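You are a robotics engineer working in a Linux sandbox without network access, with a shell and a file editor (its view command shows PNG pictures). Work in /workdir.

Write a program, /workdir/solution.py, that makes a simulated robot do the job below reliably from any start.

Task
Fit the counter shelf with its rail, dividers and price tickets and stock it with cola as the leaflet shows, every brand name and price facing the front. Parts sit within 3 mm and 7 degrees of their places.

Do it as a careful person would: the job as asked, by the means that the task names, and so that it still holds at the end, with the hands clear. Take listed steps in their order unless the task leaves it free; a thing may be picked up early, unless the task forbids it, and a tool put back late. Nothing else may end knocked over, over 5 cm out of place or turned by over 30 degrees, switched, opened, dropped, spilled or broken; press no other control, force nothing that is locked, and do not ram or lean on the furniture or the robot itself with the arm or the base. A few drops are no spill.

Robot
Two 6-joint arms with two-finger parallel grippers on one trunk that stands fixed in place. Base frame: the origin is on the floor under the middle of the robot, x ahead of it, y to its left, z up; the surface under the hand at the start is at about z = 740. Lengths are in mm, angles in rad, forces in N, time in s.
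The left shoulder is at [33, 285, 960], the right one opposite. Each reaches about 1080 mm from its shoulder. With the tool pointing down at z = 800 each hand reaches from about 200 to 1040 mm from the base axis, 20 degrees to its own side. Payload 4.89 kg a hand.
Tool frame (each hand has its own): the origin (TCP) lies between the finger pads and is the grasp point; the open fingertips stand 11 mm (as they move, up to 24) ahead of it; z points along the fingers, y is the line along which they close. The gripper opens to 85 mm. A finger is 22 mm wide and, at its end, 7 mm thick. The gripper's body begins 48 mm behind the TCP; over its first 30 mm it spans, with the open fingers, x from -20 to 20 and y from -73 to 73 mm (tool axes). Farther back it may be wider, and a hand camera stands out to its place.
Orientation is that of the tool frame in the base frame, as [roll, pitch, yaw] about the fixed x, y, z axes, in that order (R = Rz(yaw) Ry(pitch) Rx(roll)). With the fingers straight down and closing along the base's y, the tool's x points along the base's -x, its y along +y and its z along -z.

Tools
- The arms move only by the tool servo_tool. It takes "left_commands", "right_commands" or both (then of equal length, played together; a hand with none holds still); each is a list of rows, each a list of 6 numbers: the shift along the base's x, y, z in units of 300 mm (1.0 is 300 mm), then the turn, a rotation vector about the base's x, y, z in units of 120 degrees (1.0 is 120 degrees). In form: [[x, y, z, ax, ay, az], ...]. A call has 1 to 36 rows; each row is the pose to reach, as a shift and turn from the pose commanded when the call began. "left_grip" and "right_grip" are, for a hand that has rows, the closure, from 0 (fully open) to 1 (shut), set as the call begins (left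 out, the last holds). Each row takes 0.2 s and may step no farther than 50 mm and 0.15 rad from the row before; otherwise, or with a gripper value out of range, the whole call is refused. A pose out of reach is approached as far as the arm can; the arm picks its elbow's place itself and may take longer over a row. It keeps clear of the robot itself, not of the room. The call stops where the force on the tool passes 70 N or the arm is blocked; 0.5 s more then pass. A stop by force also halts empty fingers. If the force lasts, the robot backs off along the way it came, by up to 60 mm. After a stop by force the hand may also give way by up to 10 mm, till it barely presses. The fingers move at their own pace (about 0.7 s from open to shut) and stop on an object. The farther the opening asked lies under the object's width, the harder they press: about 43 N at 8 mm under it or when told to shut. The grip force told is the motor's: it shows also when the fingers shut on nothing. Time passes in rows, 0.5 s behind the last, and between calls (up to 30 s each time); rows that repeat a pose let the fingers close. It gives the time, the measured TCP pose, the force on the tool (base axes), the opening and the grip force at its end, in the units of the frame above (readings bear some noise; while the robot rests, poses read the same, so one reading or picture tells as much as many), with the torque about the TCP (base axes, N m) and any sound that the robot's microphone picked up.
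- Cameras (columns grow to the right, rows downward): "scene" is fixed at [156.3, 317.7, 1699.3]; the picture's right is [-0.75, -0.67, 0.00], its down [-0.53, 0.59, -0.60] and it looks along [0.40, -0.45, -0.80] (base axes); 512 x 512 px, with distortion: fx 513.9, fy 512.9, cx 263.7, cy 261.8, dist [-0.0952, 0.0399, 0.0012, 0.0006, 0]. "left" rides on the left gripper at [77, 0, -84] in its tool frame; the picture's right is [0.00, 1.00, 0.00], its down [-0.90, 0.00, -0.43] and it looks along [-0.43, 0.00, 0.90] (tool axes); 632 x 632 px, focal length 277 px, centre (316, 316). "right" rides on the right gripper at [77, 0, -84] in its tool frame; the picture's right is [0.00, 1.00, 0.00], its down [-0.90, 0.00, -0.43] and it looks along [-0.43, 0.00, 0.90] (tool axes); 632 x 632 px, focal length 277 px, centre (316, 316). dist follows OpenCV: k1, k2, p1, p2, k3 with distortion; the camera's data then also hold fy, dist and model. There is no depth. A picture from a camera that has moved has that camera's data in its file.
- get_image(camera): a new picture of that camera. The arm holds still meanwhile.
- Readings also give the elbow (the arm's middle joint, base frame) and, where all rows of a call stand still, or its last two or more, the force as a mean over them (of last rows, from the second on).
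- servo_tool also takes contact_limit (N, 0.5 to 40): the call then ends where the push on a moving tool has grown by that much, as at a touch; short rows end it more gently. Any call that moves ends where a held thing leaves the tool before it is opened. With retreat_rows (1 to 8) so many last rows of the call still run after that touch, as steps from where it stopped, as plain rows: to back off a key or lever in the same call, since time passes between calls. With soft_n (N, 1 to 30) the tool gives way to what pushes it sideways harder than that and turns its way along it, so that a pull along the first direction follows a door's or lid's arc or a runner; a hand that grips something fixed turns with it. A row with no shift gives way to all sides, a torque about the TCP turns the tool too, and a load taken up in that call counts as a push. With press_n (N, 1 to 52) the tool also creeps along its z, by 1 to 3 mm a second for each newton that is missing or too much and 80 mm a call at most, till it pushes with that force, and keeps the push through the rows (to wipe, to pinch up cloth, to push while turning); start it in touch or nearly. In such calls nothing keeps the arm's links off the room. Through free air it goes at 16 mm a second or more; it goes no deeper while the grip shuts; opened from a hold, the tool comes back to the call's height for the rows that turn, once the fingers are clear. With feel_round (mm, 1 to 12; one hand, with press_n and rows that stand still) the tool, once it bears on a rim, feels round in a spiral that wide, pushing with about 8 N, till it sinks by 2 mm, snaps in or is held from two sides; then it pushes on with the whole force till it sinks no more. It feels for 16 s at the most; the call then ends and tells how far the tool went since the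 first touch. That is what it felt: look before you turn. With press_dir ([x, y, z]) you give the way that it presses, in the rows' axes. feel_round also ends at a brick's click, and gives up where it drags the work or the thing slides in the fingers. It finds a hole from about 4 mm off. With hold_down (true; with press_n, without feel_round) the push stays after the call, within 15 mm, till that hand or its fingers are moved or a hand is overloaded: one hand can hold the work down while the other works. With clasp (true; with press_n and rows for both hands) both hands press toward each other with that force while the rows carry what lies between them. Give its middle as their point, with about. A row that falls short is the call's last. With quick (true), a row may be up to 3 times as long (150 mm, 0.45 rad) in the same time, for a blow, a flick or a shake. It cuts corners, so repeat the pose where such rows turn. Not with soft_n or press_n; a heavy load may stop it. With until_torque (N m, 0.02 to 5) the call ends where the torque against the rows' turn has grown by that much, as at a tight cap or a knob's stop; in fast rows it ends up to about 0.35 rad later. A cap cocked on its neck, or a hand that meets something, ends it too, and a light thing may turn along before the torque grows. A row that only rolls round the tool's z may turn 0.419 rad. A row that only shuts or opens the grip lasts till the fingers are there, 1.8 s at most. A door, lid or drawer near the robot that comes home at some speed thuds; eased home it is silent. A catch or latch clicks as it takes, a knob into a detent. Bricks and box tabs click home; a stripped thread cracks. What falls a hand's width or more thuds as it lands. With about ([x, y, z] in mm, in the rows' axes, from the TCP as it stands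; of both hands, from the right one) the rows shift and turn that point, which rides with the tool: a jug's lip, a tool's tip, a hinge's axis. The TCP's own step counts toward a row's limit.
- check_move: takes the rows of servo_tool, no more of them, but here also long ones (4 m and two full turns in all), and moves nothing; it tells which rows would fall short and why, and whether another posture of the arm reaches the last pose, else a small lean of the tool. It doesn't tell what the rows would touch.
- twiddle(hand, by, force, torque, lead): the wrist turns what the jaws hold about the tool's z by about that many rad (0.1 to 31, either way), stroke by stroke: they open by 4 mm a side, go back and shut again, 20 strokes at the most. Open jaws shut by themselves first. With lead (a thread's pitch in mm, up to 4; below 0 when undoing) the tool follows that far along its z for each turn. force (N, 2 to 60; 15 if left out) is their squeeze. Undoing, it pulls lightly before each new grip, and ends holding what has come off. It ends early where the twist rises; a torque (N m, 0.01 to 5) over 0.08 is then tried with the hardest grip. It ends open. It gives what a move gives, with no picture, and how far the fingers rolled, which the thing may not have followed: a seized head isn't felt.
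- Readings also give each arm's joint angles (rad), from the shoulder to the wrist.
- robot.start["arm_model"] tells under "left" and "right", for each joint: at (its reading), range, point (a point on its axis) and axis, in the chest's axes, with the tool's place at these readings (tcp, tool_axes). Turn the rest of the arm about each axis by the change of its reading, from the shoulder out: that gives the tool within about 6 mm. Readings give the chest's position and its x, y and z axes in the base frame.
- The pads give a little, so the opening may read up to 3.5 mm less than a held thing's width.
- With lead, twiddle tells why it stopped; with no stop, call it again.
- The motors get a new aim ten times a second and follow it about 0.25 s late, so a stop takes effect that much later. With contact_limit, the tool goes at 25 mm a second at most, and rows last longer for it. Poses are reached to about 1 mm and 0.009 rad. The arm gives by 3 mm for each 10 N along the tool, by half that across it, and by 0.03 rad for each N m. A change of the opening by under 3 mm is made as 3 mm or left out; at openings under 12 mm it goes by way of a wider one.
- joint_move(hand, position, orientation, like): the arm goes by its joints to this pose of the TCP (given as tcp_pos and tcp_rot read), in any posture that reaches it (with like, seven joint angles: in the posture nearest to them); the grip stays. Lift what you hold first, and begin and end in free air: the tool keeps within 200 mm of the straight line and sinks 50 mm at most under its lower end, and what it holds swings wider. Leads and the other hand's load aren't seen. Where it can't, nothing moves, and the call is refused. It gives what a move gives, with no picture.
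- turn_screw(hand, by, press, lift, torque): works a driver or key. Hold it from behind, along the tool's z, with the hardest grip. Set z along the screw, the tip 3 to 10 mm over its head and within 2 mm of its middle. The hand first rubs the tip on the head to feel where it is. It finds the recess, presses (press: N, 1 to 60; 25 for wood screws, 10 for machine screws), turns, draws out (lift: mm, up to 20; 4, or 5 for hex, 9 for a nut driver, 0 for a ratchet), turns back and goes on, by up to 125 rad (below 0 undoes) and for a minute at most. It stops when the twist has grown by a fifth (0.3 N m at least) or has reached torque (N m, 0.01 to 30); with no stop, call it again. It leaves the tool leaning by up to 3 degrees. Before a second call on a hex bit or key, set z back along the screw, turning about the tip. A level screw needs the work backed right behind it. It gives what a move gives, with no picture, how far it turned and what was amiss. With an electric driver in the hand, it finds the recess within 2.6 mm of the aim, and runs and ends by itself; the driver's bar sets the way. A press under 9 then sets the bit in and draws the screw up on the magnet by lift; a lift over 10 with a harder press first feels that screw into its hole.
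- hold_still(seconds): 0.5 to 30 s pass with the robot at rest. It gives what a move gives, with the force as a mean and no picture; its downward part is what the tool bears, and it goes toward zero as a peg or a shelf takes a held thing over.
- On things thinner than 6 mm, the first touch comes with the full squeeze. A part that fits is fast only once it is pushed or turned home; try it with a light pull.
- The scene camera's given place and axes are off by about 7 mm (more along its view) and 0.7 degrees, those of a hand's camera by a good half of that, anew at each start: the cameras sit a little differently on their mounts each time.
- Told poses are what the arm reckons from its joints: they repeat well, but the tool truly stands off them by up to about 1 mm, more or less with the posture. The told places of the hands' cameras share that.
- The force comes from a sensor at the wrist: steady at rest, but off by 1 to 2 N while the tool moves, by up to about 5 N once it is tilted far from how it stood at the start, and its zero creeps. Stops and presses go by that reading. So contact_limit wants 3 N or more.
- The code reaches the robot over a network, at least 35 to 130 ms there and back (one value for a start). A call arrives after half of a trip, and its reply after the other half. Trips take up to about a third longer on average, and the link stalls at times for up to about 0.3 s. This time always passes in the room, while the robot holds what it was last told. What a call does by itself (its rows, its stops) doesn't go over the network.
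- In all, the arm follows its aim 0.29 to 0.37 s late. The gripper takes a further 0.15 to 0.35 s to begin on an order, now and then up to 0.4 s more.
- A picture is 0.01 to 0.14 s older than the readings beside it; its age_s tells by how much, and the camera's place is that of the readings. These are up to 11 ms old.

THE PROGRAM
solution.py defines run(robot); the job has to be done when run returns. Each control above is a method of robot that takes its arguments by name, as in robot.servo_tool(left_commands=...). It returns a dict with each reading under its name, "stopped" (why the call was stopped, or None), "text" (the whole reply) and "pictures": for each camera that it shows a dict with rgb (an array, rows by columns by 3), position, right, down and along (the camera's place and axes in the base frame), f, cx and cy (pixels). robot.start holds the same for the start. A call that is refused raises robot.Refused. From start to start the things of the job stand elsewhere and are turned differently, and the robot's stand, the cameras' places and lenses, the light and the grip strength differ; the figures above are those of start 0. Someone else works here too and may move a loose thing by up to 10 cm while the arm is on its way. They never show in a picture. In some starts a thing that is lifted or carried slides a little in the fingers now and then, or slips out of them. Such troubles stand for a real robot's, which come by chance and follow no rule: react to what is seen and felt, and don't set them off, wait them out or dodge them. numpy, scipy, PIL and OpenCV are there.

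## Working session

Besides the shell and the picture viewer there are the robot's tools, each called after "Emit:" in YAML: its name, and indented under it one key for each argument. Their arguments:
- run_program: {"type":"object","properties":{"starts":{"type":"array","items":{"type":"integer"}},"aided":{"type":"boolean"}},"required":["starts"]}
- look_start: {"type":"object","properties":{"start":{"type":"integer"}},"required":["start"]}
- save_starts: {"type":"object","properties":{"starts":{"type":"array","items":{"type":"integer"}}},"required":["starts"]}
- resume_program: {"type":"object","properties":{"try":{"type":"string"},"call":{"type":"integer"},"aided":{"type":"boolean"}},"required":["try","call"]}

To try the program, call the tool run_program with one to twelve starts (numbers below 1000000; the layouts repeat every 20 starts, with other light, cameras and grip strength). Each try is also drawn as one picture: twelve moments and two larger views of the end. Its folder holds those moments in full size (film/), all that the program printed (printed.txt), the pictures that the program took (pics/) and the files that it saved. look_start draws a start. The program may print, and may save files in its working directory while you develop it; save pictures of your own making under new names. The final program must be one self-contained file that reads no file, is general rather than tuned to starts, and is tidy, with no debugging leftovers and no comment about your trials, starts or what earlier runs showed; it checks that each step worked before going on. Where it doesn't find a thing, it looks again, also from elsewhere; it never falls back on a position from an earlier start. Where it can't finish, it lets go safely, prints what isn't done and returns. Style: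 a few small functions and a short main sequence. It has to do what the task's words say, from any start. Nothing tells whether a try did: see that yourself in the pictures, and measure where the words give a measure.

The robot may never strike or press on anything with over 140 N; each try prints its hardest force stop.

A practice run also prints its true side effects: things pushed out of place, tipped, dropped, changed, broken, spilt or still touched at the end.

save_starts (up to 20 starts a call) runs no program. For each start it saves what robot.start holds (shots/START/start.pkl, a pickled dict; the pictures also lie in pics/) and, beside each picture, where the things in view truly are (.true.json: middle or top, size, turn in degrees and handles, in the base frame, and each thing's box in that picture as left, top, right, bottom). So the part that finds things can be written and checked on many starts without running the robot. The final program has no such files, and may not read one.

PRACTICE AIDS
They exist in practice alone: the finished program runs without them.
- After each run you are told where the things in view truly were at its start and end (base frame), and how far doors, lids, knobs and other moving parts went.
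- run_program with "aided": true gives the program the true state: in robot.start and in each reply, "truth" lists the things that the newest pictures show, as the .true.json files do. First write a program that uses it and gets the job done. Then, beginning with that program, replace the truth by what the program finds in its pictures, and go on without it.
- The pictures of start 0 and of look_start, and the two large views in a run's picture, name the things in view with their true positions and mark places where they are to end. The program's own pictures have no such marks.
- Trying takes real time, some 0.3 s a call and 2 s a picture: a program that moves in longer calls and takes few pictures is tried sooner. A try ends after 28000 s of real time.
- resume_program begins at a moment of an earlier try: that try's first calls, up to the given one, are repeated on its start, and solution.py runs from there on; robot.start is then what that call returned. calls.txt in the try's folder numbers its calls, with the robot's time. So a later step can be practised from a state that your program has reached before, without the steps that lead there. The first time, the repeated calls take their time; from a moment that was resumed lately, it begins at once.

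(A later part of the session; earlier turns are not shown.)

```bash
cd /workdir && wc -l dev/p[1-5]_*.py && cat dev/p1_geom.py dev/p2_models.py
```

```text
  142 dev/p1_geom.py
  117 dev/p2_models.py
  241 dev/p3_vision.py
  178 dev/p4_arm.py
  369 dev/p5_job.py
 1047 total
"""Fits out the counter shelf and stocks it with cola as the leaflet shows.

Every thing is a small coloured model. The hand cameras find it by colour and measure it by its
outline; the same models serve to plan grips and paths that touch nothing else. While one hand
sets a part in, the other one watches. Lengths are in mm, angles in degrees, and poses are
4 x 4 matrices in the robot's base frame.
"""
from collections import namedtuple
from functools import lru_cache
from itertools import islice, product

import cv2
import numpy as np
from numpy.linalg import inv
from scipy.spatial import cKDTree
from scipy.spatial.distance import cdist
from scipy.spatial.transform import Rotation

TABLE = 740.0
UP = np.array([0.0, 0.0, 1.0])
RANDOM = np.random.default_rng(0)
RED, YELLOW, GREEN, BLUE, PURPLE, PALE, DARK, BROWN, ANY = (1 << bit for bit in range(9))


class Trouble(Exception):
    """A step did not work out."""


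# ---------------------------------------------------------------- poses

def frame(position=(0, 0, 0), turn=(0, 0, 0)):
    """Pose from a position and a rotation vector; either may be an array of them."""
    position, turn = np.broadcast_arrays(np.array(position, float), np.array(turn, float))
    pose = np.tile(np.eye(4), position.shape[:-1] + (1, 1))
    pose[..., :3, :3] = Rotation.from_rotvec(np.radians(turn).reshape(-1, 3)).as_matrix().reshape(turn.shape + (3,))
    pose[..., :3, 3] = position
    return pose


def spin(angle, axis=UP):
    return frame(turn=np.multiply.outer(angle, axis))


def turn_of(pose):
    return Rotation.from_matrix(pose[..., :3, :3]).as_rotvec(degrees=True)


def tilt_of(pose, upright=1):
    return np.degrees(np.arccos(np.clip(upright * pose[..., 2, 2], -1, 1)))


def origin(pose):
    return pose[..., :3, 3]


def apply(pose, points):
    return points @ np.swapaxes(pose[..., :3, :3], -1, -2) + pose[..., None, :3, 3]


def length(vectors):
    return np.linalg.norm(vectors, axis=-1)


def unit(vectors):
    return vectors / (length(vectors)[..., None] + 1e-9)


def dot(a, b):
    return (a * b).sum(-1)


X, Y = np.eye(3)[:2]
DOWN = spin(180, Y)
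FLIPS = frame(turn=[(0, 0, 0), (0, 0, 180), (180, 0, 0), (0, 180, 0)])


# ---------------------------------------------------------------- shapes

Solid = namedtuple("Solid", "rings colours")
Edges = namedtuple("Edges", "point along normal beyond limit colour")


def box(x, y, z, colour=0, pose=np.eye(4)):
    (near, far), (right, left), (low, high) = np.sort([x, y, z])
    ring = np.array([(far, left, 0), (near, left, 0), (near, right, 0), (far, right, 0)], float)
    middle = 0 * ring + ring.mean(0)
    rings = np.array([middle + low * UP, ring + low * UP, ring + high * UP, middle + high * UP])
    return Solid(apply(pose, rings), np.full(3, colour))


def lathe(*profile):
    """A round solid from (radius, height, colour from there on), foot first."""
    ring = spin(np.arange(0, 360, 10))[:, :3, 0]
    return Solid(np.array([radius * ring + z * UP for radius, z, _ in profile]), np.array([p[2] for p in profile[:-1]]))


def faces_of(solid):
    """The four corners of each face, counter-clockwise from outside, by ring and place in the ring."""
    onward = np.roll(solid.rings, -1, 1)
    return np.array([solid.rings[:-1], onward[:-1], onward[1:], solid.rings[1:]])


def skin_of(solid):
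    """Points all over a solid's surface, some 3 mm apart."""
    points = []
    for a, b, c, d in faces_of(solid).reshape(4, -1, 3).swapaxes(0, 1):
        low, high = np.linspace([a, d], [b, c], int(max(length(b - a), length(c - d)) / 3) + 2, axis=1)
        points.append(np.linspace(low, high, int(length(d - a) / 3) + 2).reshape(-1, 3))
    return np.concatenate(points)


def edges_of(solid):
    """Points along each coloured face's border, with the normals of that face and of the face beyond."""
    faces = faces_of(solid)
    normal = unit(np.cross(faces[2] - faces[0], faces[3] - faces[1]))
    below, above = (np.roll(normal, k, 0) * (np.roll(solid.colours, k) == solid.colours)[:, None, None] for k in (1, -1))
    beyond = np.array([below, np.roll(normal, -1, 1), above, np.roll(normal, 1, 1)])
    for side, ring, place in np.ndindex(faces.shape[:3]):
        a, b, other = faces[side, ring, place], faces[(side + 1) % 4, ring, place], beyond[side, ring, place]
        limit = 0.0 if faces.shape[2] > 4 and other.any() else 0.2
        count = int(np.ceil(length(b - a) / (3 + length(b - a) / 100))) if solid.colours[ring] else 0
        for point in np.linspace(a, b, 2 * count + 1)[1::2]:
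            yield point, unit(b - a), normal[ring, place], other, limit, solid.colours[ring]


def select(table, rows):
    return type(table)(*(column[rows] for column in table))


def thin_out(points, cell):
    return points[np.unique(points // cell, axis=0, return_index=True)[1]]


class Shape:
    def __init__(self, *solids):
        self.low, self.high = (np.array([bound(s.rings, (0, 1)) for s in solids]) for bound in (np.min, np.max))
        self.half = np.maximum(self.high.max(0), -self.low.min(0))
        self.round = solids[0].rings.shape[1] > 4
        self.skin = thin_out(np.concatenate([skin_of(s) for s in solids]), 2)
        self.edges = Edges(*map(np.array, zip(*(row for s in solids for row in edges_of(s)))))
        marks = select(self.edges, RANDOM.permutation(len(self.edges.point))[:250])
        self.marks = marks._replace(point=marks.point + 2 * np.cross(marks.normal, marks.along))


Bulk = namedtuple("Bulk", "low high balls")


def fingertip(opening):
    """How far the fingertips stand ahead of the TCP."""
    return 24.5 - 13.5 * ((opening - 10) / 75) ** 2


@lru_cache(None)
def gripper(opening):
    """The hand in its tool frame as boxes, and as balls (x, y, z, radius) that fill them."""
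    gap, tip = opening / 2, fingertip(opening)
    finger = np.array([[(-11, gap, tip - 38), (11, gap + 8, tip)], [(-11, gap, tip - 40), (11, gap + 14, tip - 18)],
                       [(-19, gap + 2, -85), (19, gap + 32, tip - 38)]])
    body = [[(-20, -38, -88), (20, 38, -50)], [(-38, -38, -160), (38, 38, -84)],
            [(-57, -22, -125), (-30, 22, -86)], [(64, -18, -112), (97, 18, -78)]]
    low, high = np.sort(np.concatenate([finger, finger * [1, -1, 1], body]), 1).swapaxes(0, 1)
    balls = []
    for a, b in zip(low, high):
        radius = (b - a).min() / 2
        steps = [np.linspace(p + radius, q - radius, int(np.ceil((q - p) / radius - 1.01))) for p, q in zip(a, b)]
        balls += product(*steps, [radius])
    return Bulk(low, high, np.array(balls))


# ---------------------------------------------------------------- the things of the job
# Each has z up and its front towards -x when it is in its place.

def shelf_solids():
    yield box((-57, 89), (-176, 176), (3, 30), PALE)
    yield box((83, 89), (-176, 176), (30, 100), PALE)
    yield box((-89, -57), (-135, 135), (3, 6), PALE)
    for side in (-1, 1):
        yield box((-57, 83), (side * 172, side * 176), (30, 70), PALE)
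        yield box((-85.3, -73.7), (side * 54, side * 118), (6, 17.5))
        yield box((-52, -38), (side * 163, side * 172), (30, 62))
    for y in (-86, 0, 86):
        yield box((-39, -28), (y - 6.5, y + 6.5), (30, 52))
        yield box((73, 83), (y - 6.5, y + 6.5), (30, 70))


def plate(x, y, z, colour):
    return Shape(box((-x / 2, x / 2), (-y / 2, y / 2), (-z / 2, z / 2), colour))


SHELF = Shape(*shelf_solids())
LEAFLET = Shape(box((0, 3), (-210, 210), (0, 297), PALE, spin(27, Y)))
RACK = plate(96, 360, 20, BROWN)
CAN = Shape(lathe((0, -67, 0), (23, -67, 0), (25.8, -50, PURPLE), (25.8, 53.5, 0), (24.3, 56.5, PURPLE),
                  (21.7, 63, 0), (22.2, 66.5, PALE), (0, 66.5, 0)))
BOTTLE = Shape(lathe((0, 80.5, 0), (15.3, 80.5, PURPLE), (15.3, 98, PURPLE), (0, 98, 0)),
               lathe((0, -98, 0), (24, -98, DARK), (26.8, -75, DARK), (26.8, -28, 0), (26.8, -25, PURPLE),
                     (26.8, 19.5, 0), (27.1, 22, DARK), (27.1, 36, DARK), (24.8, 48, DARK), (19.5, 60.2, 0),
                     (13, 72, 0), (13, 80.5, 0)))

# A grip: how the hand is turned from straight down, the points pinched, how far the fingertips go
# past them, the pitches allowed, the width there, the squeeze, and a cost against plainer grips.
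Grip = namedtuple("Grip", "turn points bite pitches width squeeze cost")
Grasps = namedtuple("Grasps", "pose pinch width squeeze cost")
PITCHES = (0, -15, 15, -30, 30, -45, 45)
STEEP = (-30, 30, -45, 45, -60, 60)
TICKET_GRIPS = [Grip((0, 0, 0), [(0, 0, 10)], 10, PITCHES, 56, 3, 0), Grip((0, 0, 0), [(0, 0, 0)], -8, STEEP, 56, 3, 20)]


class Kind:
    """lift is how high over its place it is brought in, label the height of a product's label."""

    def __init__(self, name, shape, lift, grips, label=None, symmetries=FLIPS[:1]):
        self.name, self.shape, self.lift, self.label, self.symmetries = name, shape, lift, label, symmetries
        self.load = thin_out(shape.skin, 10)
        self.grasps = Grasps(*map(np.array, zip(*(row for grip in grips for row in self.grasps_of(grip)))))

    def grasps_of(self, grip):
        """The tool poses of a grip at which the open hand does not touch the thing."""
        tree, balls = cKDTree(self.shape.skin), gripper(grip.width + 14).balls
        sides = spin(np.arange(0, 360, 15)) if self.shape.round else FLIPS
        for (rank, point), pitch, half_turn in product(enumerate(grip.points), grip.pitches, FLIPS[:2]):
            pose = frame(point, grip.turn) @ DOWN @ spin(pitch, Y) @ frame((grip.bite - fingertip(grip.width)) * UP) @ half_turn
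            if (tree.query(apply(pose, balls[:, :3]))[0] > balls[:, 3] + 2).all():
                for side in sides:
                    yield side @ pose, side[:3, :3] @ point, grip.width, grip.squeeze, grip.cost + 8 * bool(rank)


RAIL = Kind("rail", plate(5, 342, 45, RED), 55, symmetries=FLIPS, grips=[
    Grip((0, 0, 90), [(0, 0, 12), (0, 43, 12)], 10, PITCHES, 5, 10, 0),
    Grip((0, 90, 90), [(0, 60, 0)], 1.5, [0], 45, 10, 20)])
DIVIDER = Kind("divider", plate(123, 4, 60, BLUE), 58, symmetries=FLIPS, grips=[
    Grip((0, 0, 0), [(0, 0, 10), (20, 0, 10)], 13, PITCHES, 4, 10, 0),
    Grip((90, 0, 0), [(45, 0, 0)], 1, [0], 60, 10, 20)])
YELLOW_TICKET = Kind("yellow ticket", plate(5, 56, 50, YELLOW), 40, TICKET_GRIPS)
GREEN_TICKET = Kind("green ticket", plate(5, 56, 50, GREEN), 40, TICKET_GRIPS)
COLA_CAN = Kind("can", CAN, 80, label=0, grips=[Grip((0, 0, 0), [(0, 0, 32), (0, 0, 42)], 10, PITCHES + STEEP[4:], 53, 10, 0)])
COLA_BOTTLE = Kind("bottle", BOTTLE, 80, label=-5.5, grips=[
    Grip((0, 0, 0), [(0, 0, 88)], 11, PITCHES[:5], 30, 10, 0), Grip((0, 0, 0), [(0, 0, 30)], 8, STEEP, 55, 10, 20)])

# The leaflet's steps: what goes where, from the middle of the shelf's footprint on the table.
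Place = namedtuple("Place", "kind position")
PLACES = [Place(RAIL, (-44.8, 0, 52.5)), *[Place(DIVIDER, (20.4, y, 60)) for y in (86, 0, -86)],
          *[Place(kind, (x, y, 30 + kind.shape.half[2])) for x in (50.5, -9.5)
            for kind, y in ((COLA_CAN, -43), (COLA_CAN, -129), (COLA_BOTTLE, 43), (COLA_BOTTLE, 129))],
          Place(YELLOW_TICKET, (-79.5, 86, 31)), Place(GREEN_TICKET, (-79.5, -86, 31))]

# Light patches of the label: from and to (degrees from the front), foot, top, slant, brightness.
LABEL = [(-47.5, 40, 0, 20.5, 0.39, 1.0), (-35, 36, 5, 15, 0, 0.65), (-25, 27, -14.5, -1.5, 0, 0.75),
         (-15, 18, -21, -16, 0, 0.4), (-140.5, -82, -21.5, -6.5, 0, 0.7), (-140, -90, -5, 20, 0, 0.2),
         (91.5, 94.5, -19, 20, 0, 0.35), (144.5, 147.5, -19, 20, 0, 0.35), (100, 140, -8, 10, 0, 0.25),
         (158, 176, -20, 21, 0, 0.55),
         *[(a + bend, a + bend + 6, foot, foot + 17.5, slant, 0.85) for a in (-76.5, -65.5, 58.5, 69.5)
           for bend, foot, slant in ((0, -16, 0.4), (7, 1.5, -0.4))]]


class Thing:
    def __init__(self, shape, pose, kind=None):
        self.shape, self.pose, self.kind = shape, pose, kind
        self.front_known = kind is None or kind.label is None
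```

```bash
cd /workdir && cat dev/p3_vision.py
```

```text
# ---------------------------------------------------------------- seeing
# A tint is log(red / green) + j log(blue / green); a hue is its angle, span and least strength.

TABLE_TINT = 0.26 - 0.32j
HUES = {RED: (-12, 22, 0.55), YELLOW: (-78, 14, 0.7), GREEN: (-120, 25, 0.35), BLUE: (125, 26, 0.25), PURPLE: (58, 38, 0.22)}
STANDING, LOOSE = np.array([10, 10, 0.01, 0.001, 0.001, 5]), np.array([10, 10, 10, 5, 5, 5])


def hidden(eye, points, things):
    """Which points lie behind one of the things."""
    behind = np.zeros(len(points), bool)
    for thing in things:
        start = apply(inv(thing.pose), eye[None])
        rays = (apply(inv(thing.pose), points) - start)[:, None] + 1e-9
        a, b = (thing.shape.low - 1.5 - start) / rays, (thing.shape.high + 1.5 - start) / rays
        enter, leave = np.minimum(a, b).max(-1), np.maximum(a, b).min(-1)
        behind |= ((0 < enter) & (enter < leave) & (enter < 1)).any(-1)
    return behind


def facing(eye, poses, points, normals):
    """The cosines at which a model's surface points are seen."""
    return dot(unit(apply(inv(poses), eye[None]) - points), normals)


class View:
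    """A hand camera's picture, sorted into colours, with the place it was taken from."""

    def __init__(self, picture, arm, robot_parts):
        axes = np.array([picture[name] for name in ("right", "down", "along")]).T
        self.arm, self.told = arm, frame(picture["position"], turn_of(axes))
        self.focal, self.centre = picture["f"], np.array([picture["cx"], picture["cy"]]) - 0.5
        self.rgb = cv2.GaussianBlur(picture["rgb"].astype(np.float32), (0, 0), 0.7)
        self.robot_parts = robot_parts
        cells = np.stack(np.meshgrid(*[np.arange(2, n, 4) for n in self.rgb.shape[1::-1]]), -1)
        free = ~hidden(self.eye, self.rays(cells.reshape(-1, 2), 1000), robot_parts[:1]).reshape(cells.shape[:2])
        self.colours = (self.sort_colours() * np.pad(free[1:-1, 1:-1], 1).repeat(4, 0).repeat(4, 1)).astype(np.uint16)

    def sort_colours(self):
        log = np.log(self.rgb + 8)
        tint, light = log[..., 0] - log[..., 1] + 1j * (log[..., 2] - log[..., 1]), log.mean(-1)
        if self.arm.cast is None:
            table = tint[abs(tint - (0.2 - 0.2j)) < 0.25]
            self.arm.cast = np.median(table.real) + 1j * np.median(table.imag) - TABLE_TINT
        tint = tint - self.arm.cast
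        masks = {colour: (abs(np.angle(tint * np.exp(-1j * np.radians(hue)), deg=True)) < span) & (abs(tint) > strength)
                 for colour, (hue, span, strength) in HUES.items()}
        masks[BROWN] = abs(tint - TABLE_TINT) < 0.12
        level = np.median(light[masks[BROWN]] if masks[BROWN].any() else light)
        masks[PALE] = (abs(tint) < 0.27) & (light > level - 0.5)
        masks[DARK] = (light < level - 0.5) & ~masks[PURPLE]
        return ANY + sum(colour * mask for colour, mask in masks.items())

    @property
    def eye(self):
        return origin(self.told @ self.arm.mount)

    def rays(self, pixels, depth):
        return apply(self.told @ self.arm.mount, np.c_[(pixels - self.centre) / self.focal, np.ones(len(pixels))] * depth)

    def project(self, points, nudge=np.eye(4)):
        camera = self.told @ self.arm.mount @ nudge
        seen = (points - origin(camera)) @ camera[:3, :3]
        return seen[..., :2] / np.maximum(seen[..., 2:], 1) * self.focal + self.centre

    def shows(self, colours, pixels):
        """Whether pixels have the colours, and whether they show more than the camera's own hand."""
        cell = np.rint(pixels).astype(int)
        bits = self.colours[cell[..., 1].clip(0, len(self.rgb) - 1), cell[..., 0].clip(0, self.rgb.shape[1] - 1)]
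        return (bits & colours) > 0, bits > 0

    def sees(self, points, others):
        return self.shows(ANY, self.project(points))[0] & ~hidden(self.eye, points, self.robot_parts[1:] + others)


def count_marks(shape, poses, views, others=None):
    """For each pose, how many surface points show their colour, and how many should."""
    marks, points = shape.marks, apply(poses, shape.marks.point)
    right = due = 0
    for view in views:
        value, seen = view.shows(marks.colour, view.project(points))
        seen &= facing(view.eye, poses, marks.point, marks.normal) > 0.25
        if others is not None:
            seen &= view.sees(points, others)
        right, due = right + (value & seen).sum(-1), due + seen.sum(-1)
    return right, due


def match(shape, poses, views, others=None):
    right, due = count_marks(shape, poses, views, others)
    return right / (due + 10)


def find_edges(view, colours, pixels, outward, reach):
    """How far out, in pixels, each colour really ends; NaN where it has no edge within reach."""
    offsets = np.arange(-reach - 2, reach + 2.1, 0.5)
    lines = (pixels[:, None] + outward[:, None] * offsets[:, None]).astype(np.float32)
    profile, inside = cv2.remap(view.rgb, lines, None, cv2.INTER_LINEAR), view.shows(colours[:, None], lines)[0]
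    slope = length(profile[:, 2:] - profile[:, :-2])
    before, here, after = slope[:, 2:-4], slope[:, 3:-3], slope[:, 4:-2]
    score = np.sqrt(here) * inside[:, :-8] * (1 - 0.7 * inside[:, 8:]) * ((here >= before) & (here > after) & (here > 5))
    best = (score * np.exp(-0.5 * (offsets[4:-4] / reach) ** 2)).argmax(1)
    score, before, here, after = (a[np.arange(len(best)), best] for a in (score, before, here, after))
    return np.where(score > 0, offsets[4 + best] + 0.25 * (after - before) / (2 * here - before - after + 1e-9), np.nan)


def trace(shape, pose, view, others, reach, nudge):
    """The outline points that a view should show, the pixels where they are, and the outward directions."""
    own, beyond = (facing(view.eye, pose, shape.edges.point, n) for n in (shape.edges.normal, shape.edges.beyond))
    edges = select(shape.edges, (own > shape.edges.limit) & (beyond <= shape.edges.limit))
    edges = select(edges, view.sees(apply(pose, edges.point), others))
    pixels, onward = (view.project(apply(pose, p), nudge) for p in (edges.point, edges.point + edges.along))
    outward = unit(onward - pixels)[:, ::-1] * [-1, 1]
    if len(pixels):
        pixels = pixels + outward * find_edges(view, edges.colour, pixels, outward, reach)[:, None]
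    return edges.point, pixels, outward


def fit(shape, pose, views, others, freedom, reach=8, arms=()):
    """Moves a shape till its outline lies on the pictures' edges; gives the pose and the share that does.

    freedom is the error expected along and about the shape's axes. The camera mounts of arms are
    solved for as well.
    """
    scale = np.r_[freedom, [4, 4, 4, 0.4, 0.4, 0.4] * len(arms)]
    guess = np.zeros(len(scale))

    def unpack(values):
        moved, *nudges = frame(*(values * scale).reshape(-1, 2, 3).swapaxes(0, 1))
        return pose @ moved, [nudges[arms.index(v.arm)] if arms else np.eye(4) for v in views]

    def misses(values):
        moved, nudges = unpack(values)
        return np.concatenate([dot(view.project(apply(moved, points), nudge) - pixels, outward)
                               for view, nudge, (points, pixels, outward) in zip(views, nudges, traces)])

    for reach in (reach, reach, max(3, reach // 2), 3, 2):
        moved, nudges = unpack(guess)
        traces = [trace(shape, moved, view, others, reach, nudge) for view, nudge in zip(views, nudges)]
        base, miss = guess, misses(guess)
        slopes = np.nan_to_num([(misses(guess + step) - miss) / 0.01 for step in 0.01 * np.eye(len(scale))])
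        miss = np.nan_to_num(miss)
        for _ in range(6):
            weighted = slopes / (1 + ((miss + (guess - base) @ slopes) * 4 / reach) ** 2) / 2
            guess = np.linalg.solve(weighted @ slopes.T + np.eye(len(scale)), weighted @ (base @ slopes - miss))
    support = (abs(misses(guess)) < 1).sum() / (len(miss) + 10)
    moved, nudges = unpack(guess)
    for arm, nudge in {view.arm: nudge for view, nudge in zip(views, nudges)}.items():
        arm.mount = arm.mount @ nudge
    return moved, support


def climb(shape, poses, views, tilting):
    """Jiggles rough poses into ones whose colours match better."""
    wobble = np.r_[1, 1, 1, np.array([tilting, tilting, 1]) * 70 / shape.half.max()]
    for size in np.geomspace(14, 1.5, 10 + 8 * tilting):
        steps = RANDOM.normal(size=(len(poses), 16, 6)) * wobble * size * RANDOM.integers(2, size=(len(poses), 16, 6))
        steps[:, 0] = 0
        tries = frame(origin(poses)[:, None] + steps[..., :3], steps[..., 3:]) @ frame(-origin(poses))[:, None] @ poses[:, None]
        poses = tries[np.arange(len(tries)), match(shape, tries, views).argmax(1)]
    return poses


def best_apart(shape, poses, views, most):
    """The best matching poses that lie well apart."""
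    kept, rest = [], poses[np.argsort(-match(shape, poses, views))]
    while len(rest) and len(kept) < most:
        kept.append(rest[0])
        rest = rest[length(origin(rest) - origin(rest[0])) > 12 + 0.4 * shape.half.min()]
    return np.array(kept)


def within(points, low, high):
    return ((points > low) & (points < high)).all(-1)


def colour_cloud(colour, views, others, area):
    """Points over an area of the table that have this colour from most sides and belong to no known thing."""
    points = [np.zeros((0, 3))]
    for view in views:
        rays = view.rays(np.argwhere(view.colours & colour)[:, ::-1], 1) - view.eye
        ends = view.eye + rays * (TABLE - view.eye[2]) / np.minimum(rays[:, 2:], -1e-3)
        ends = ends[within(ends[:, :2], *area)]
        if len(ends):
            points.append(view.eye + (RANDOM.choice(ends, 4000) - view.eye) * RANDOM.uniform(0.4, 1, (4000, 1)))
    points = np.concatenate(points)
    value, seen = np.sum([view.shows(colour, view.project(points)) for view in views], 0)
    points = points[(value > np.maximum(1, 0.3 * seen)) & (points[:, 2] < TABLE + 260)]
    for thing in others:
        points = points[~within(apply(inv(thing.pose), points)[:, None], thing.shape.low - 3, thing.shape.high + 3).any(-1)]
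    return points


def search(shape, views, others, area, turns, tilting=False):
    """Rough poses of a shape that start from the given orientations, the best first."""
    colour = shape.edges.colour[0]
    cloud = colour_cloud(colour, views, others, area)
    if not len(cloud):
        return []
    marks = RANDOM.choice(shape.marks.point[shape.marks.colour == colour], len(turns))
    poses = best_apart(shape, frame(RANDOM.choice(cloud, len(turns))) @ turns @ frame(-marks), views, 40)
    return list(best_apart(shape, climb(shape, poses, views, tilting), views, 12))


def table_area(views):
    """The corners of the table top."""
    grid = np.stack(np.meshgrid(np.arange(100, 1400, 10), np.arange(-1000, 1000, 10), TABLE), -1)[:, :, 0]
    brown, seen = np.sum([view.shows(BROWN, view.project(grid)) for view in views], 0)
    bare = cv2.morphologyEx((brown > 0.4 * seen).astype(np.uint8), cv2.MORPH_OPEN, np.ones((9, 9)))
    if not bare.any():
        raise Trouble("the table is not in view")
    return np.percentile(grid[bare > 0][:, :2], [0.2, 99.8], axis=0)


def read_label(pose, shift, views, others):
    """The spin that brings a product's front onto its brand name, and by how much it beats any other."""
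    angle, height = np.meshgrid(np.arange(-180.0, 180), np.arange(-21.0, 21, 2))
    pattern = 0 * angle
    for left, right, foot, top, slant, brightness in LABEL:
        upright = angle - slant * (height - foot)
        pattern[(left < upright) & (upright < right) & (foot < height) & (height < top)] = brightness
    pattern = cv2.GaussianBlur(pattern, (0, 0), 2, sigmaY=0.7)
    patterns = np.array([np.roll(pattern, turn, 1)[:, ::2].ravel() for turn in range(360)])
    normals = -spin(angle[:, ::2].ravel())[:, :3, 0]
    local = 26.3 * normals + (height[:, ::2].reshape(-1, 1) + shift) * UP
    odds, points = np.zeros(360), apply(pose, local)
    for view in views:
        cosine = facing(view.eye, pose, local, normals)
        seen = cosine > 0.2
        seen[seen] = view.sees(points[seen], others)
        if seen.sum() > 200:
            red = cv2.remap(view.rgb, view.project(points[None, seen]).astype(np.float32), None, cv2.INTER_LINEAR)[0, :, 0]
            shading = np.linalg.qr(np.c_[cosine[seen] ** 0, cosine[seen]])[0]
            rows = np.vstack([red, patterns[:, seen]])
            rows = unit(rows - rows @ shading @ shading.T)
            detail = cosine[seen].sum() * (200 / max(200, length(view.eye - origin(pose)))) ** 2
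            odds -= detail / 20 * np.log(1 - (rows[1:] @ rows[0]).clip(0, 0.95) ** 2)
    best = odds.argmax()
    return best, odds[best] - np.roll(odds, -best)[20:-20].max()
```

```bash
cd /workdir && cat dev/p4_arm.py
```

```text
# ---------------------------------------------------------------- moving

Posture = namedtuple("Posture", "balls roll reached")


class Arm:
    def __init__(self, robot, name):
        self.robot, self.name, self.side = robot, name, 1 if name == "left" else -1
        self.base = np.add(robot.start["chest position"], robot.start["arm_model"][name]["point"][0])
        self.rest = frame((470, 450 * self.side, 1130)) @ DOWN
        self.mount, self.cast = np.eye(4), None
        self.held = self.grasp = None
        self.note(robot.start)
        self.aim = self.pose

    def note(self, reply):
        position, angles, self.opening, force = (reply[f"{self.name}_{key}"] for key in ("tcp_pos", "tcp_rot", "grip_width", "contact_force"))
        self.pose, self.force = frame(position, Rotation.from_euler("xyz", angles).as_rotvec(degrees=True)), np.array(force)
        if self.held:
            self.held.pose = self.pose @ inv(self.grasp.pose)

    def posture(self, poses):
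        """For tool poses: balls along the arm's links, the wrist's roll, and whether the arm gets there."""
        x, y, z = (poses[..., :3, k] for k in range(3))
        wrist = origin(poses) - 242 * z
        out = wrist - self.base
        radius = length(out[..., :2]).clip(135)
        heading = np.arctan2(out[..., 1], out[..., 0]) + self.side * np.arcsin(134 / radius)
        across = np.stack([-np.sin(heading), np.cos(heading), 0 * heading], -1)
        ahead = unit(np.cross(z, across))
        span = out - 100 * ahead + 134 * self.side * across
        stretch = length(span)[..., None].clip(40, 817)
        along = (425 ** 2 - 392 ** 2 + stretch ** 2) / (2 * stretch)
        elbow = self.base + along * unit(span) + np.sqrt(425 ** 2 - along ** 2) * np.cross(unit(span), across)
        joints = [wrist + 100 * z, wrist, wrist - 100 * ahead, self.base + span, elbow, elbow - 134 * self.side * across]
        centres = np.concatenate([np.linspace(a, b, 7 if b is elbow else 3, axis=-2)[..., 1:, :] for a, b in zip(joints, joints[1:])], -2)
        radii = np.broadcast_to(np.array([42, 54, 45, 54, 45, 54, 44, 44, 44, 44, 48, 68, 62, 70])[:, None], centres[..., :1].shape)
        roll = np.degrees(np.arctan2(dot(y, ahead), -dot(x, ahead)))
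        reached = (stretch[..., 0] < 808) & (radius > 230) & (abs(roll) < 168) & (abs(dot(z, across)) < 0.9) & (z[..., 2] < -0.4)
        return Posture(np.concatenate([centres, radii], -1), roll, reached)

    def balls(self, poses, opening):
        hand = np.tile(gripper(round(opening)).balls, poses.shape[:-2] + (1, 1))
        hand[..., :3] = apply(poses, hand[..., :3])
        return np.concatenate([hand, self.posture(poses).balls], -2)

    def parts(self):
        """The hand and the arm as things that block the view."""
        centres, radii = np.hsplit(self.posture(self.pose).balls, [3])
        return [Thing(gripper(round(self.opening)), self.pose), Thing(Bulk(centres - radii, centres + radii, None), np.eye(4))]

    def line(self, start, end, step):
        """Poses on the straight way to end, with the wrist rolling the way round that it can."""
        roll = self.posture(end).roll - self.posture(start).roll
        swing = turn_of(inv(start) @ end @ spin(-roll))
        count = int(max(length(origin(end - start)), 4 * (abs(roll) + length(swing))) / step) + 1
        share = np.linspace(0, 1, count + 1)[1:]
        return frame(np.outer(share, origin(end - start))) @ start @ spin(share, swing) @ spin(share * roll)

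    def servo(self, poses, **options):
        """Runs through poses; tells whether a touch ended the move."""
        rows = np.c_[origin(poses - self.aim) / 300, turn_of(poses @ inv(self.aim)) / 120]
        reply = self.robot.servo_tool(**{f"{self.name}_commands": rows.tolist()}, **options)
        self.note(reply)
        off, turned = length(origin(self.pose - poses[-1])), length(turn_of(inv(self.pose) @ poses[-1]))
        self.aim = poses[-1] if turned < 1 else self.pose
        if reply["stopped"] or off > 1.5:
            self.aim = frame(origin(self.pose - self.aim)) @ self.aim
        if self.held and self.opening < 0.6 * self.grasp.width:
            name, self.held = self.held.kind.name, None
            raise Trouble(f"the {name} slipped out")
        if reply["stopped"] and "contact_limit" in options:
            return True
        if reply["stopped"] or off > 6 or turned > 3:
            raise Trouble(f"the {self.name} arm did not get there: {reply['stopped']}")
        return False

    def move(self, end, step=30, **options):
        poses = self.line(self.aim, end, step)
        return any(self.servo(poses[k:k + 20], **options) for k in range(0, len(poses), 20))

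    def follow(self, way):
        for pose in way:
            if not np.allclose(pose, self.aim, atol=0.01):
                self.move(pose, 30 if self.held else 32)

    def stay(self, **options):
        self.servo(np.array([self.aim] * 3), **options)

    def open(self, opening):
        self.held = None
        self.stay(**{f"{self.name}_grip": float(np.clip(1 - opening / 85.3, 0, 1))})

    def close(self, thing, grasp):
        self.open(grasp.width - grasp.squeeze)
        if not -min(4, 0.4 * grasp.width) < self.opening - grasp.width < 4:
            raise Trouble(f"the fingers missed the {thing.kind.name}")
        self.held, self.grasp = thing, grasp._replace(pose=inv(thing.pose) @ self.pose)

    def creep(self, end, limit=6):
        """Goes on gently till the tool is at end or stays blocked; gives the distance left."""
        for _ in range(3):
            if not self.move(end, 3, contact_limit=limit) or length(origin(end - self.pose)) < 5:
                break
        return length(origin(end - self.pose))

    def feel(self, direction):
        """Steps sideways by the millimetre till the held thing meets a wall."""
        self.stay()
        before = self.force
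        for _ in range(9):
            self.aim, start = self.aim, frame(direction) @ self.aim
            self.servo(np.array([start] * 3))
            if (before - self.force) @ direction > 2:
                return
        raise Trouble(f"the {self.held.kind.name} met no wall")


def backed(tool, distance=70):
    return tool @ frame(-distance * UP)


def raised(pose, height):
    return frame(max(0, height - pose[2, 3]) * UP) @ pose


class Room:
    """What an arm has to keep clear of: things, the table, the walls round it, and maybe the other arm."""

    def __init__(self, arm, things, area, other=None):
        self.arm, self.area = arm, area
        self.tree = cKDTree(np.concatenate([np.zeros((1, 3))] + [apply(t.pose, t.shape.skin) for t in things]), balanced_tree=False)
        self.other = other.balls(other.pose, other.opening) if other else np.zeros((1, 4))

    def gaps(self, points, radii=0):
        near = self.tree.query(points, distance_upper_bound=100)[0]
        return (np.minimum(near, points[..., 2] - TABLE) - radii).min(-1)

    def allows(self, poses, opening, margin, load=None):
        if not self.arm.posture(poses).reached.all():
            return False
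        balls = self.arm.balls(poses, opening)
        centres, radii = balls[..., :3], balls[..., 3]
        apart = (cdist(centres.reshape(-1, 3), self.other[:, :3]) - self.other[:, 3]).min(1).reshape(radii.shape) - radii
        walls = (self.area[1] + 120 - centres[..., :2]).min(-1) - radii
        return ((np.minimum(apart, walls).min(-1) > 2 * margin).all() and (self.gaps(centres, radii * 1.05) > margin).all()
                and (load is None or (self.gaps(apply(poses, load)) > margin).all()))

    def allows_grip(self, tool, width, margin):
        """Whether the open hand can come in to a tool pose and close there."""
        return self.allows(tool[None], width, 0) and self.allows(self.arm.line(backed(tool), tool, 12), width + spare(width), margin)

    def way(self, start, end, opening, load=None):
        """Corner poses of a free way: up, across, perhaps round something, and down. None if there is none."""
        lowest = max(start[2, 3], end[2, 3]) if load is not None else 1020
        middle = self.arm.line(start, end, 12)
        for rise, aside in WAYS if load is not None else WAYS + [(-50, (0, 0)), (-100, (0, 0))]:
            high = lowest + rise
            first = raised(start, high) if self.arm.posture(raised(start, high)).reached else frame(25 * UP) @ start
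            last = raised(end, high) if self.arm.posture(raised(end, high)).reached else end
            via = [raised(frame((*aside, 0)) @ middle[len(middle) // 2], high)] if any(aside) else []
            corners = [first, *via, last, end]
            poses = np.concatenate([self.arm.line(a, b, 12) for a, b in zip(corners, corners[1:])])
            margin = (0.3 * cdist(origin(poses), origin(np.array([first, end]))).min(1)).clip(3, 18)
            if self.allows(self.arm.line(start, first, 12), opening, -1) and self.allows(poses, opening, margin, load):
                return corners
        return None


WAYS = sorted(product((0, 25, 50, 80, 120), [(0, 0), *((r * np.cos(a), r * np.sin(a)) for r in (80, 170) for a in np.arange(8) * np.pi / 4)]),
              key=lambda way: way[0] + 0.3 * length(way[1]))


def spare(width):
    """How much wider than a thing the fingers open."""
    return 14 if width < 10 else 18
```

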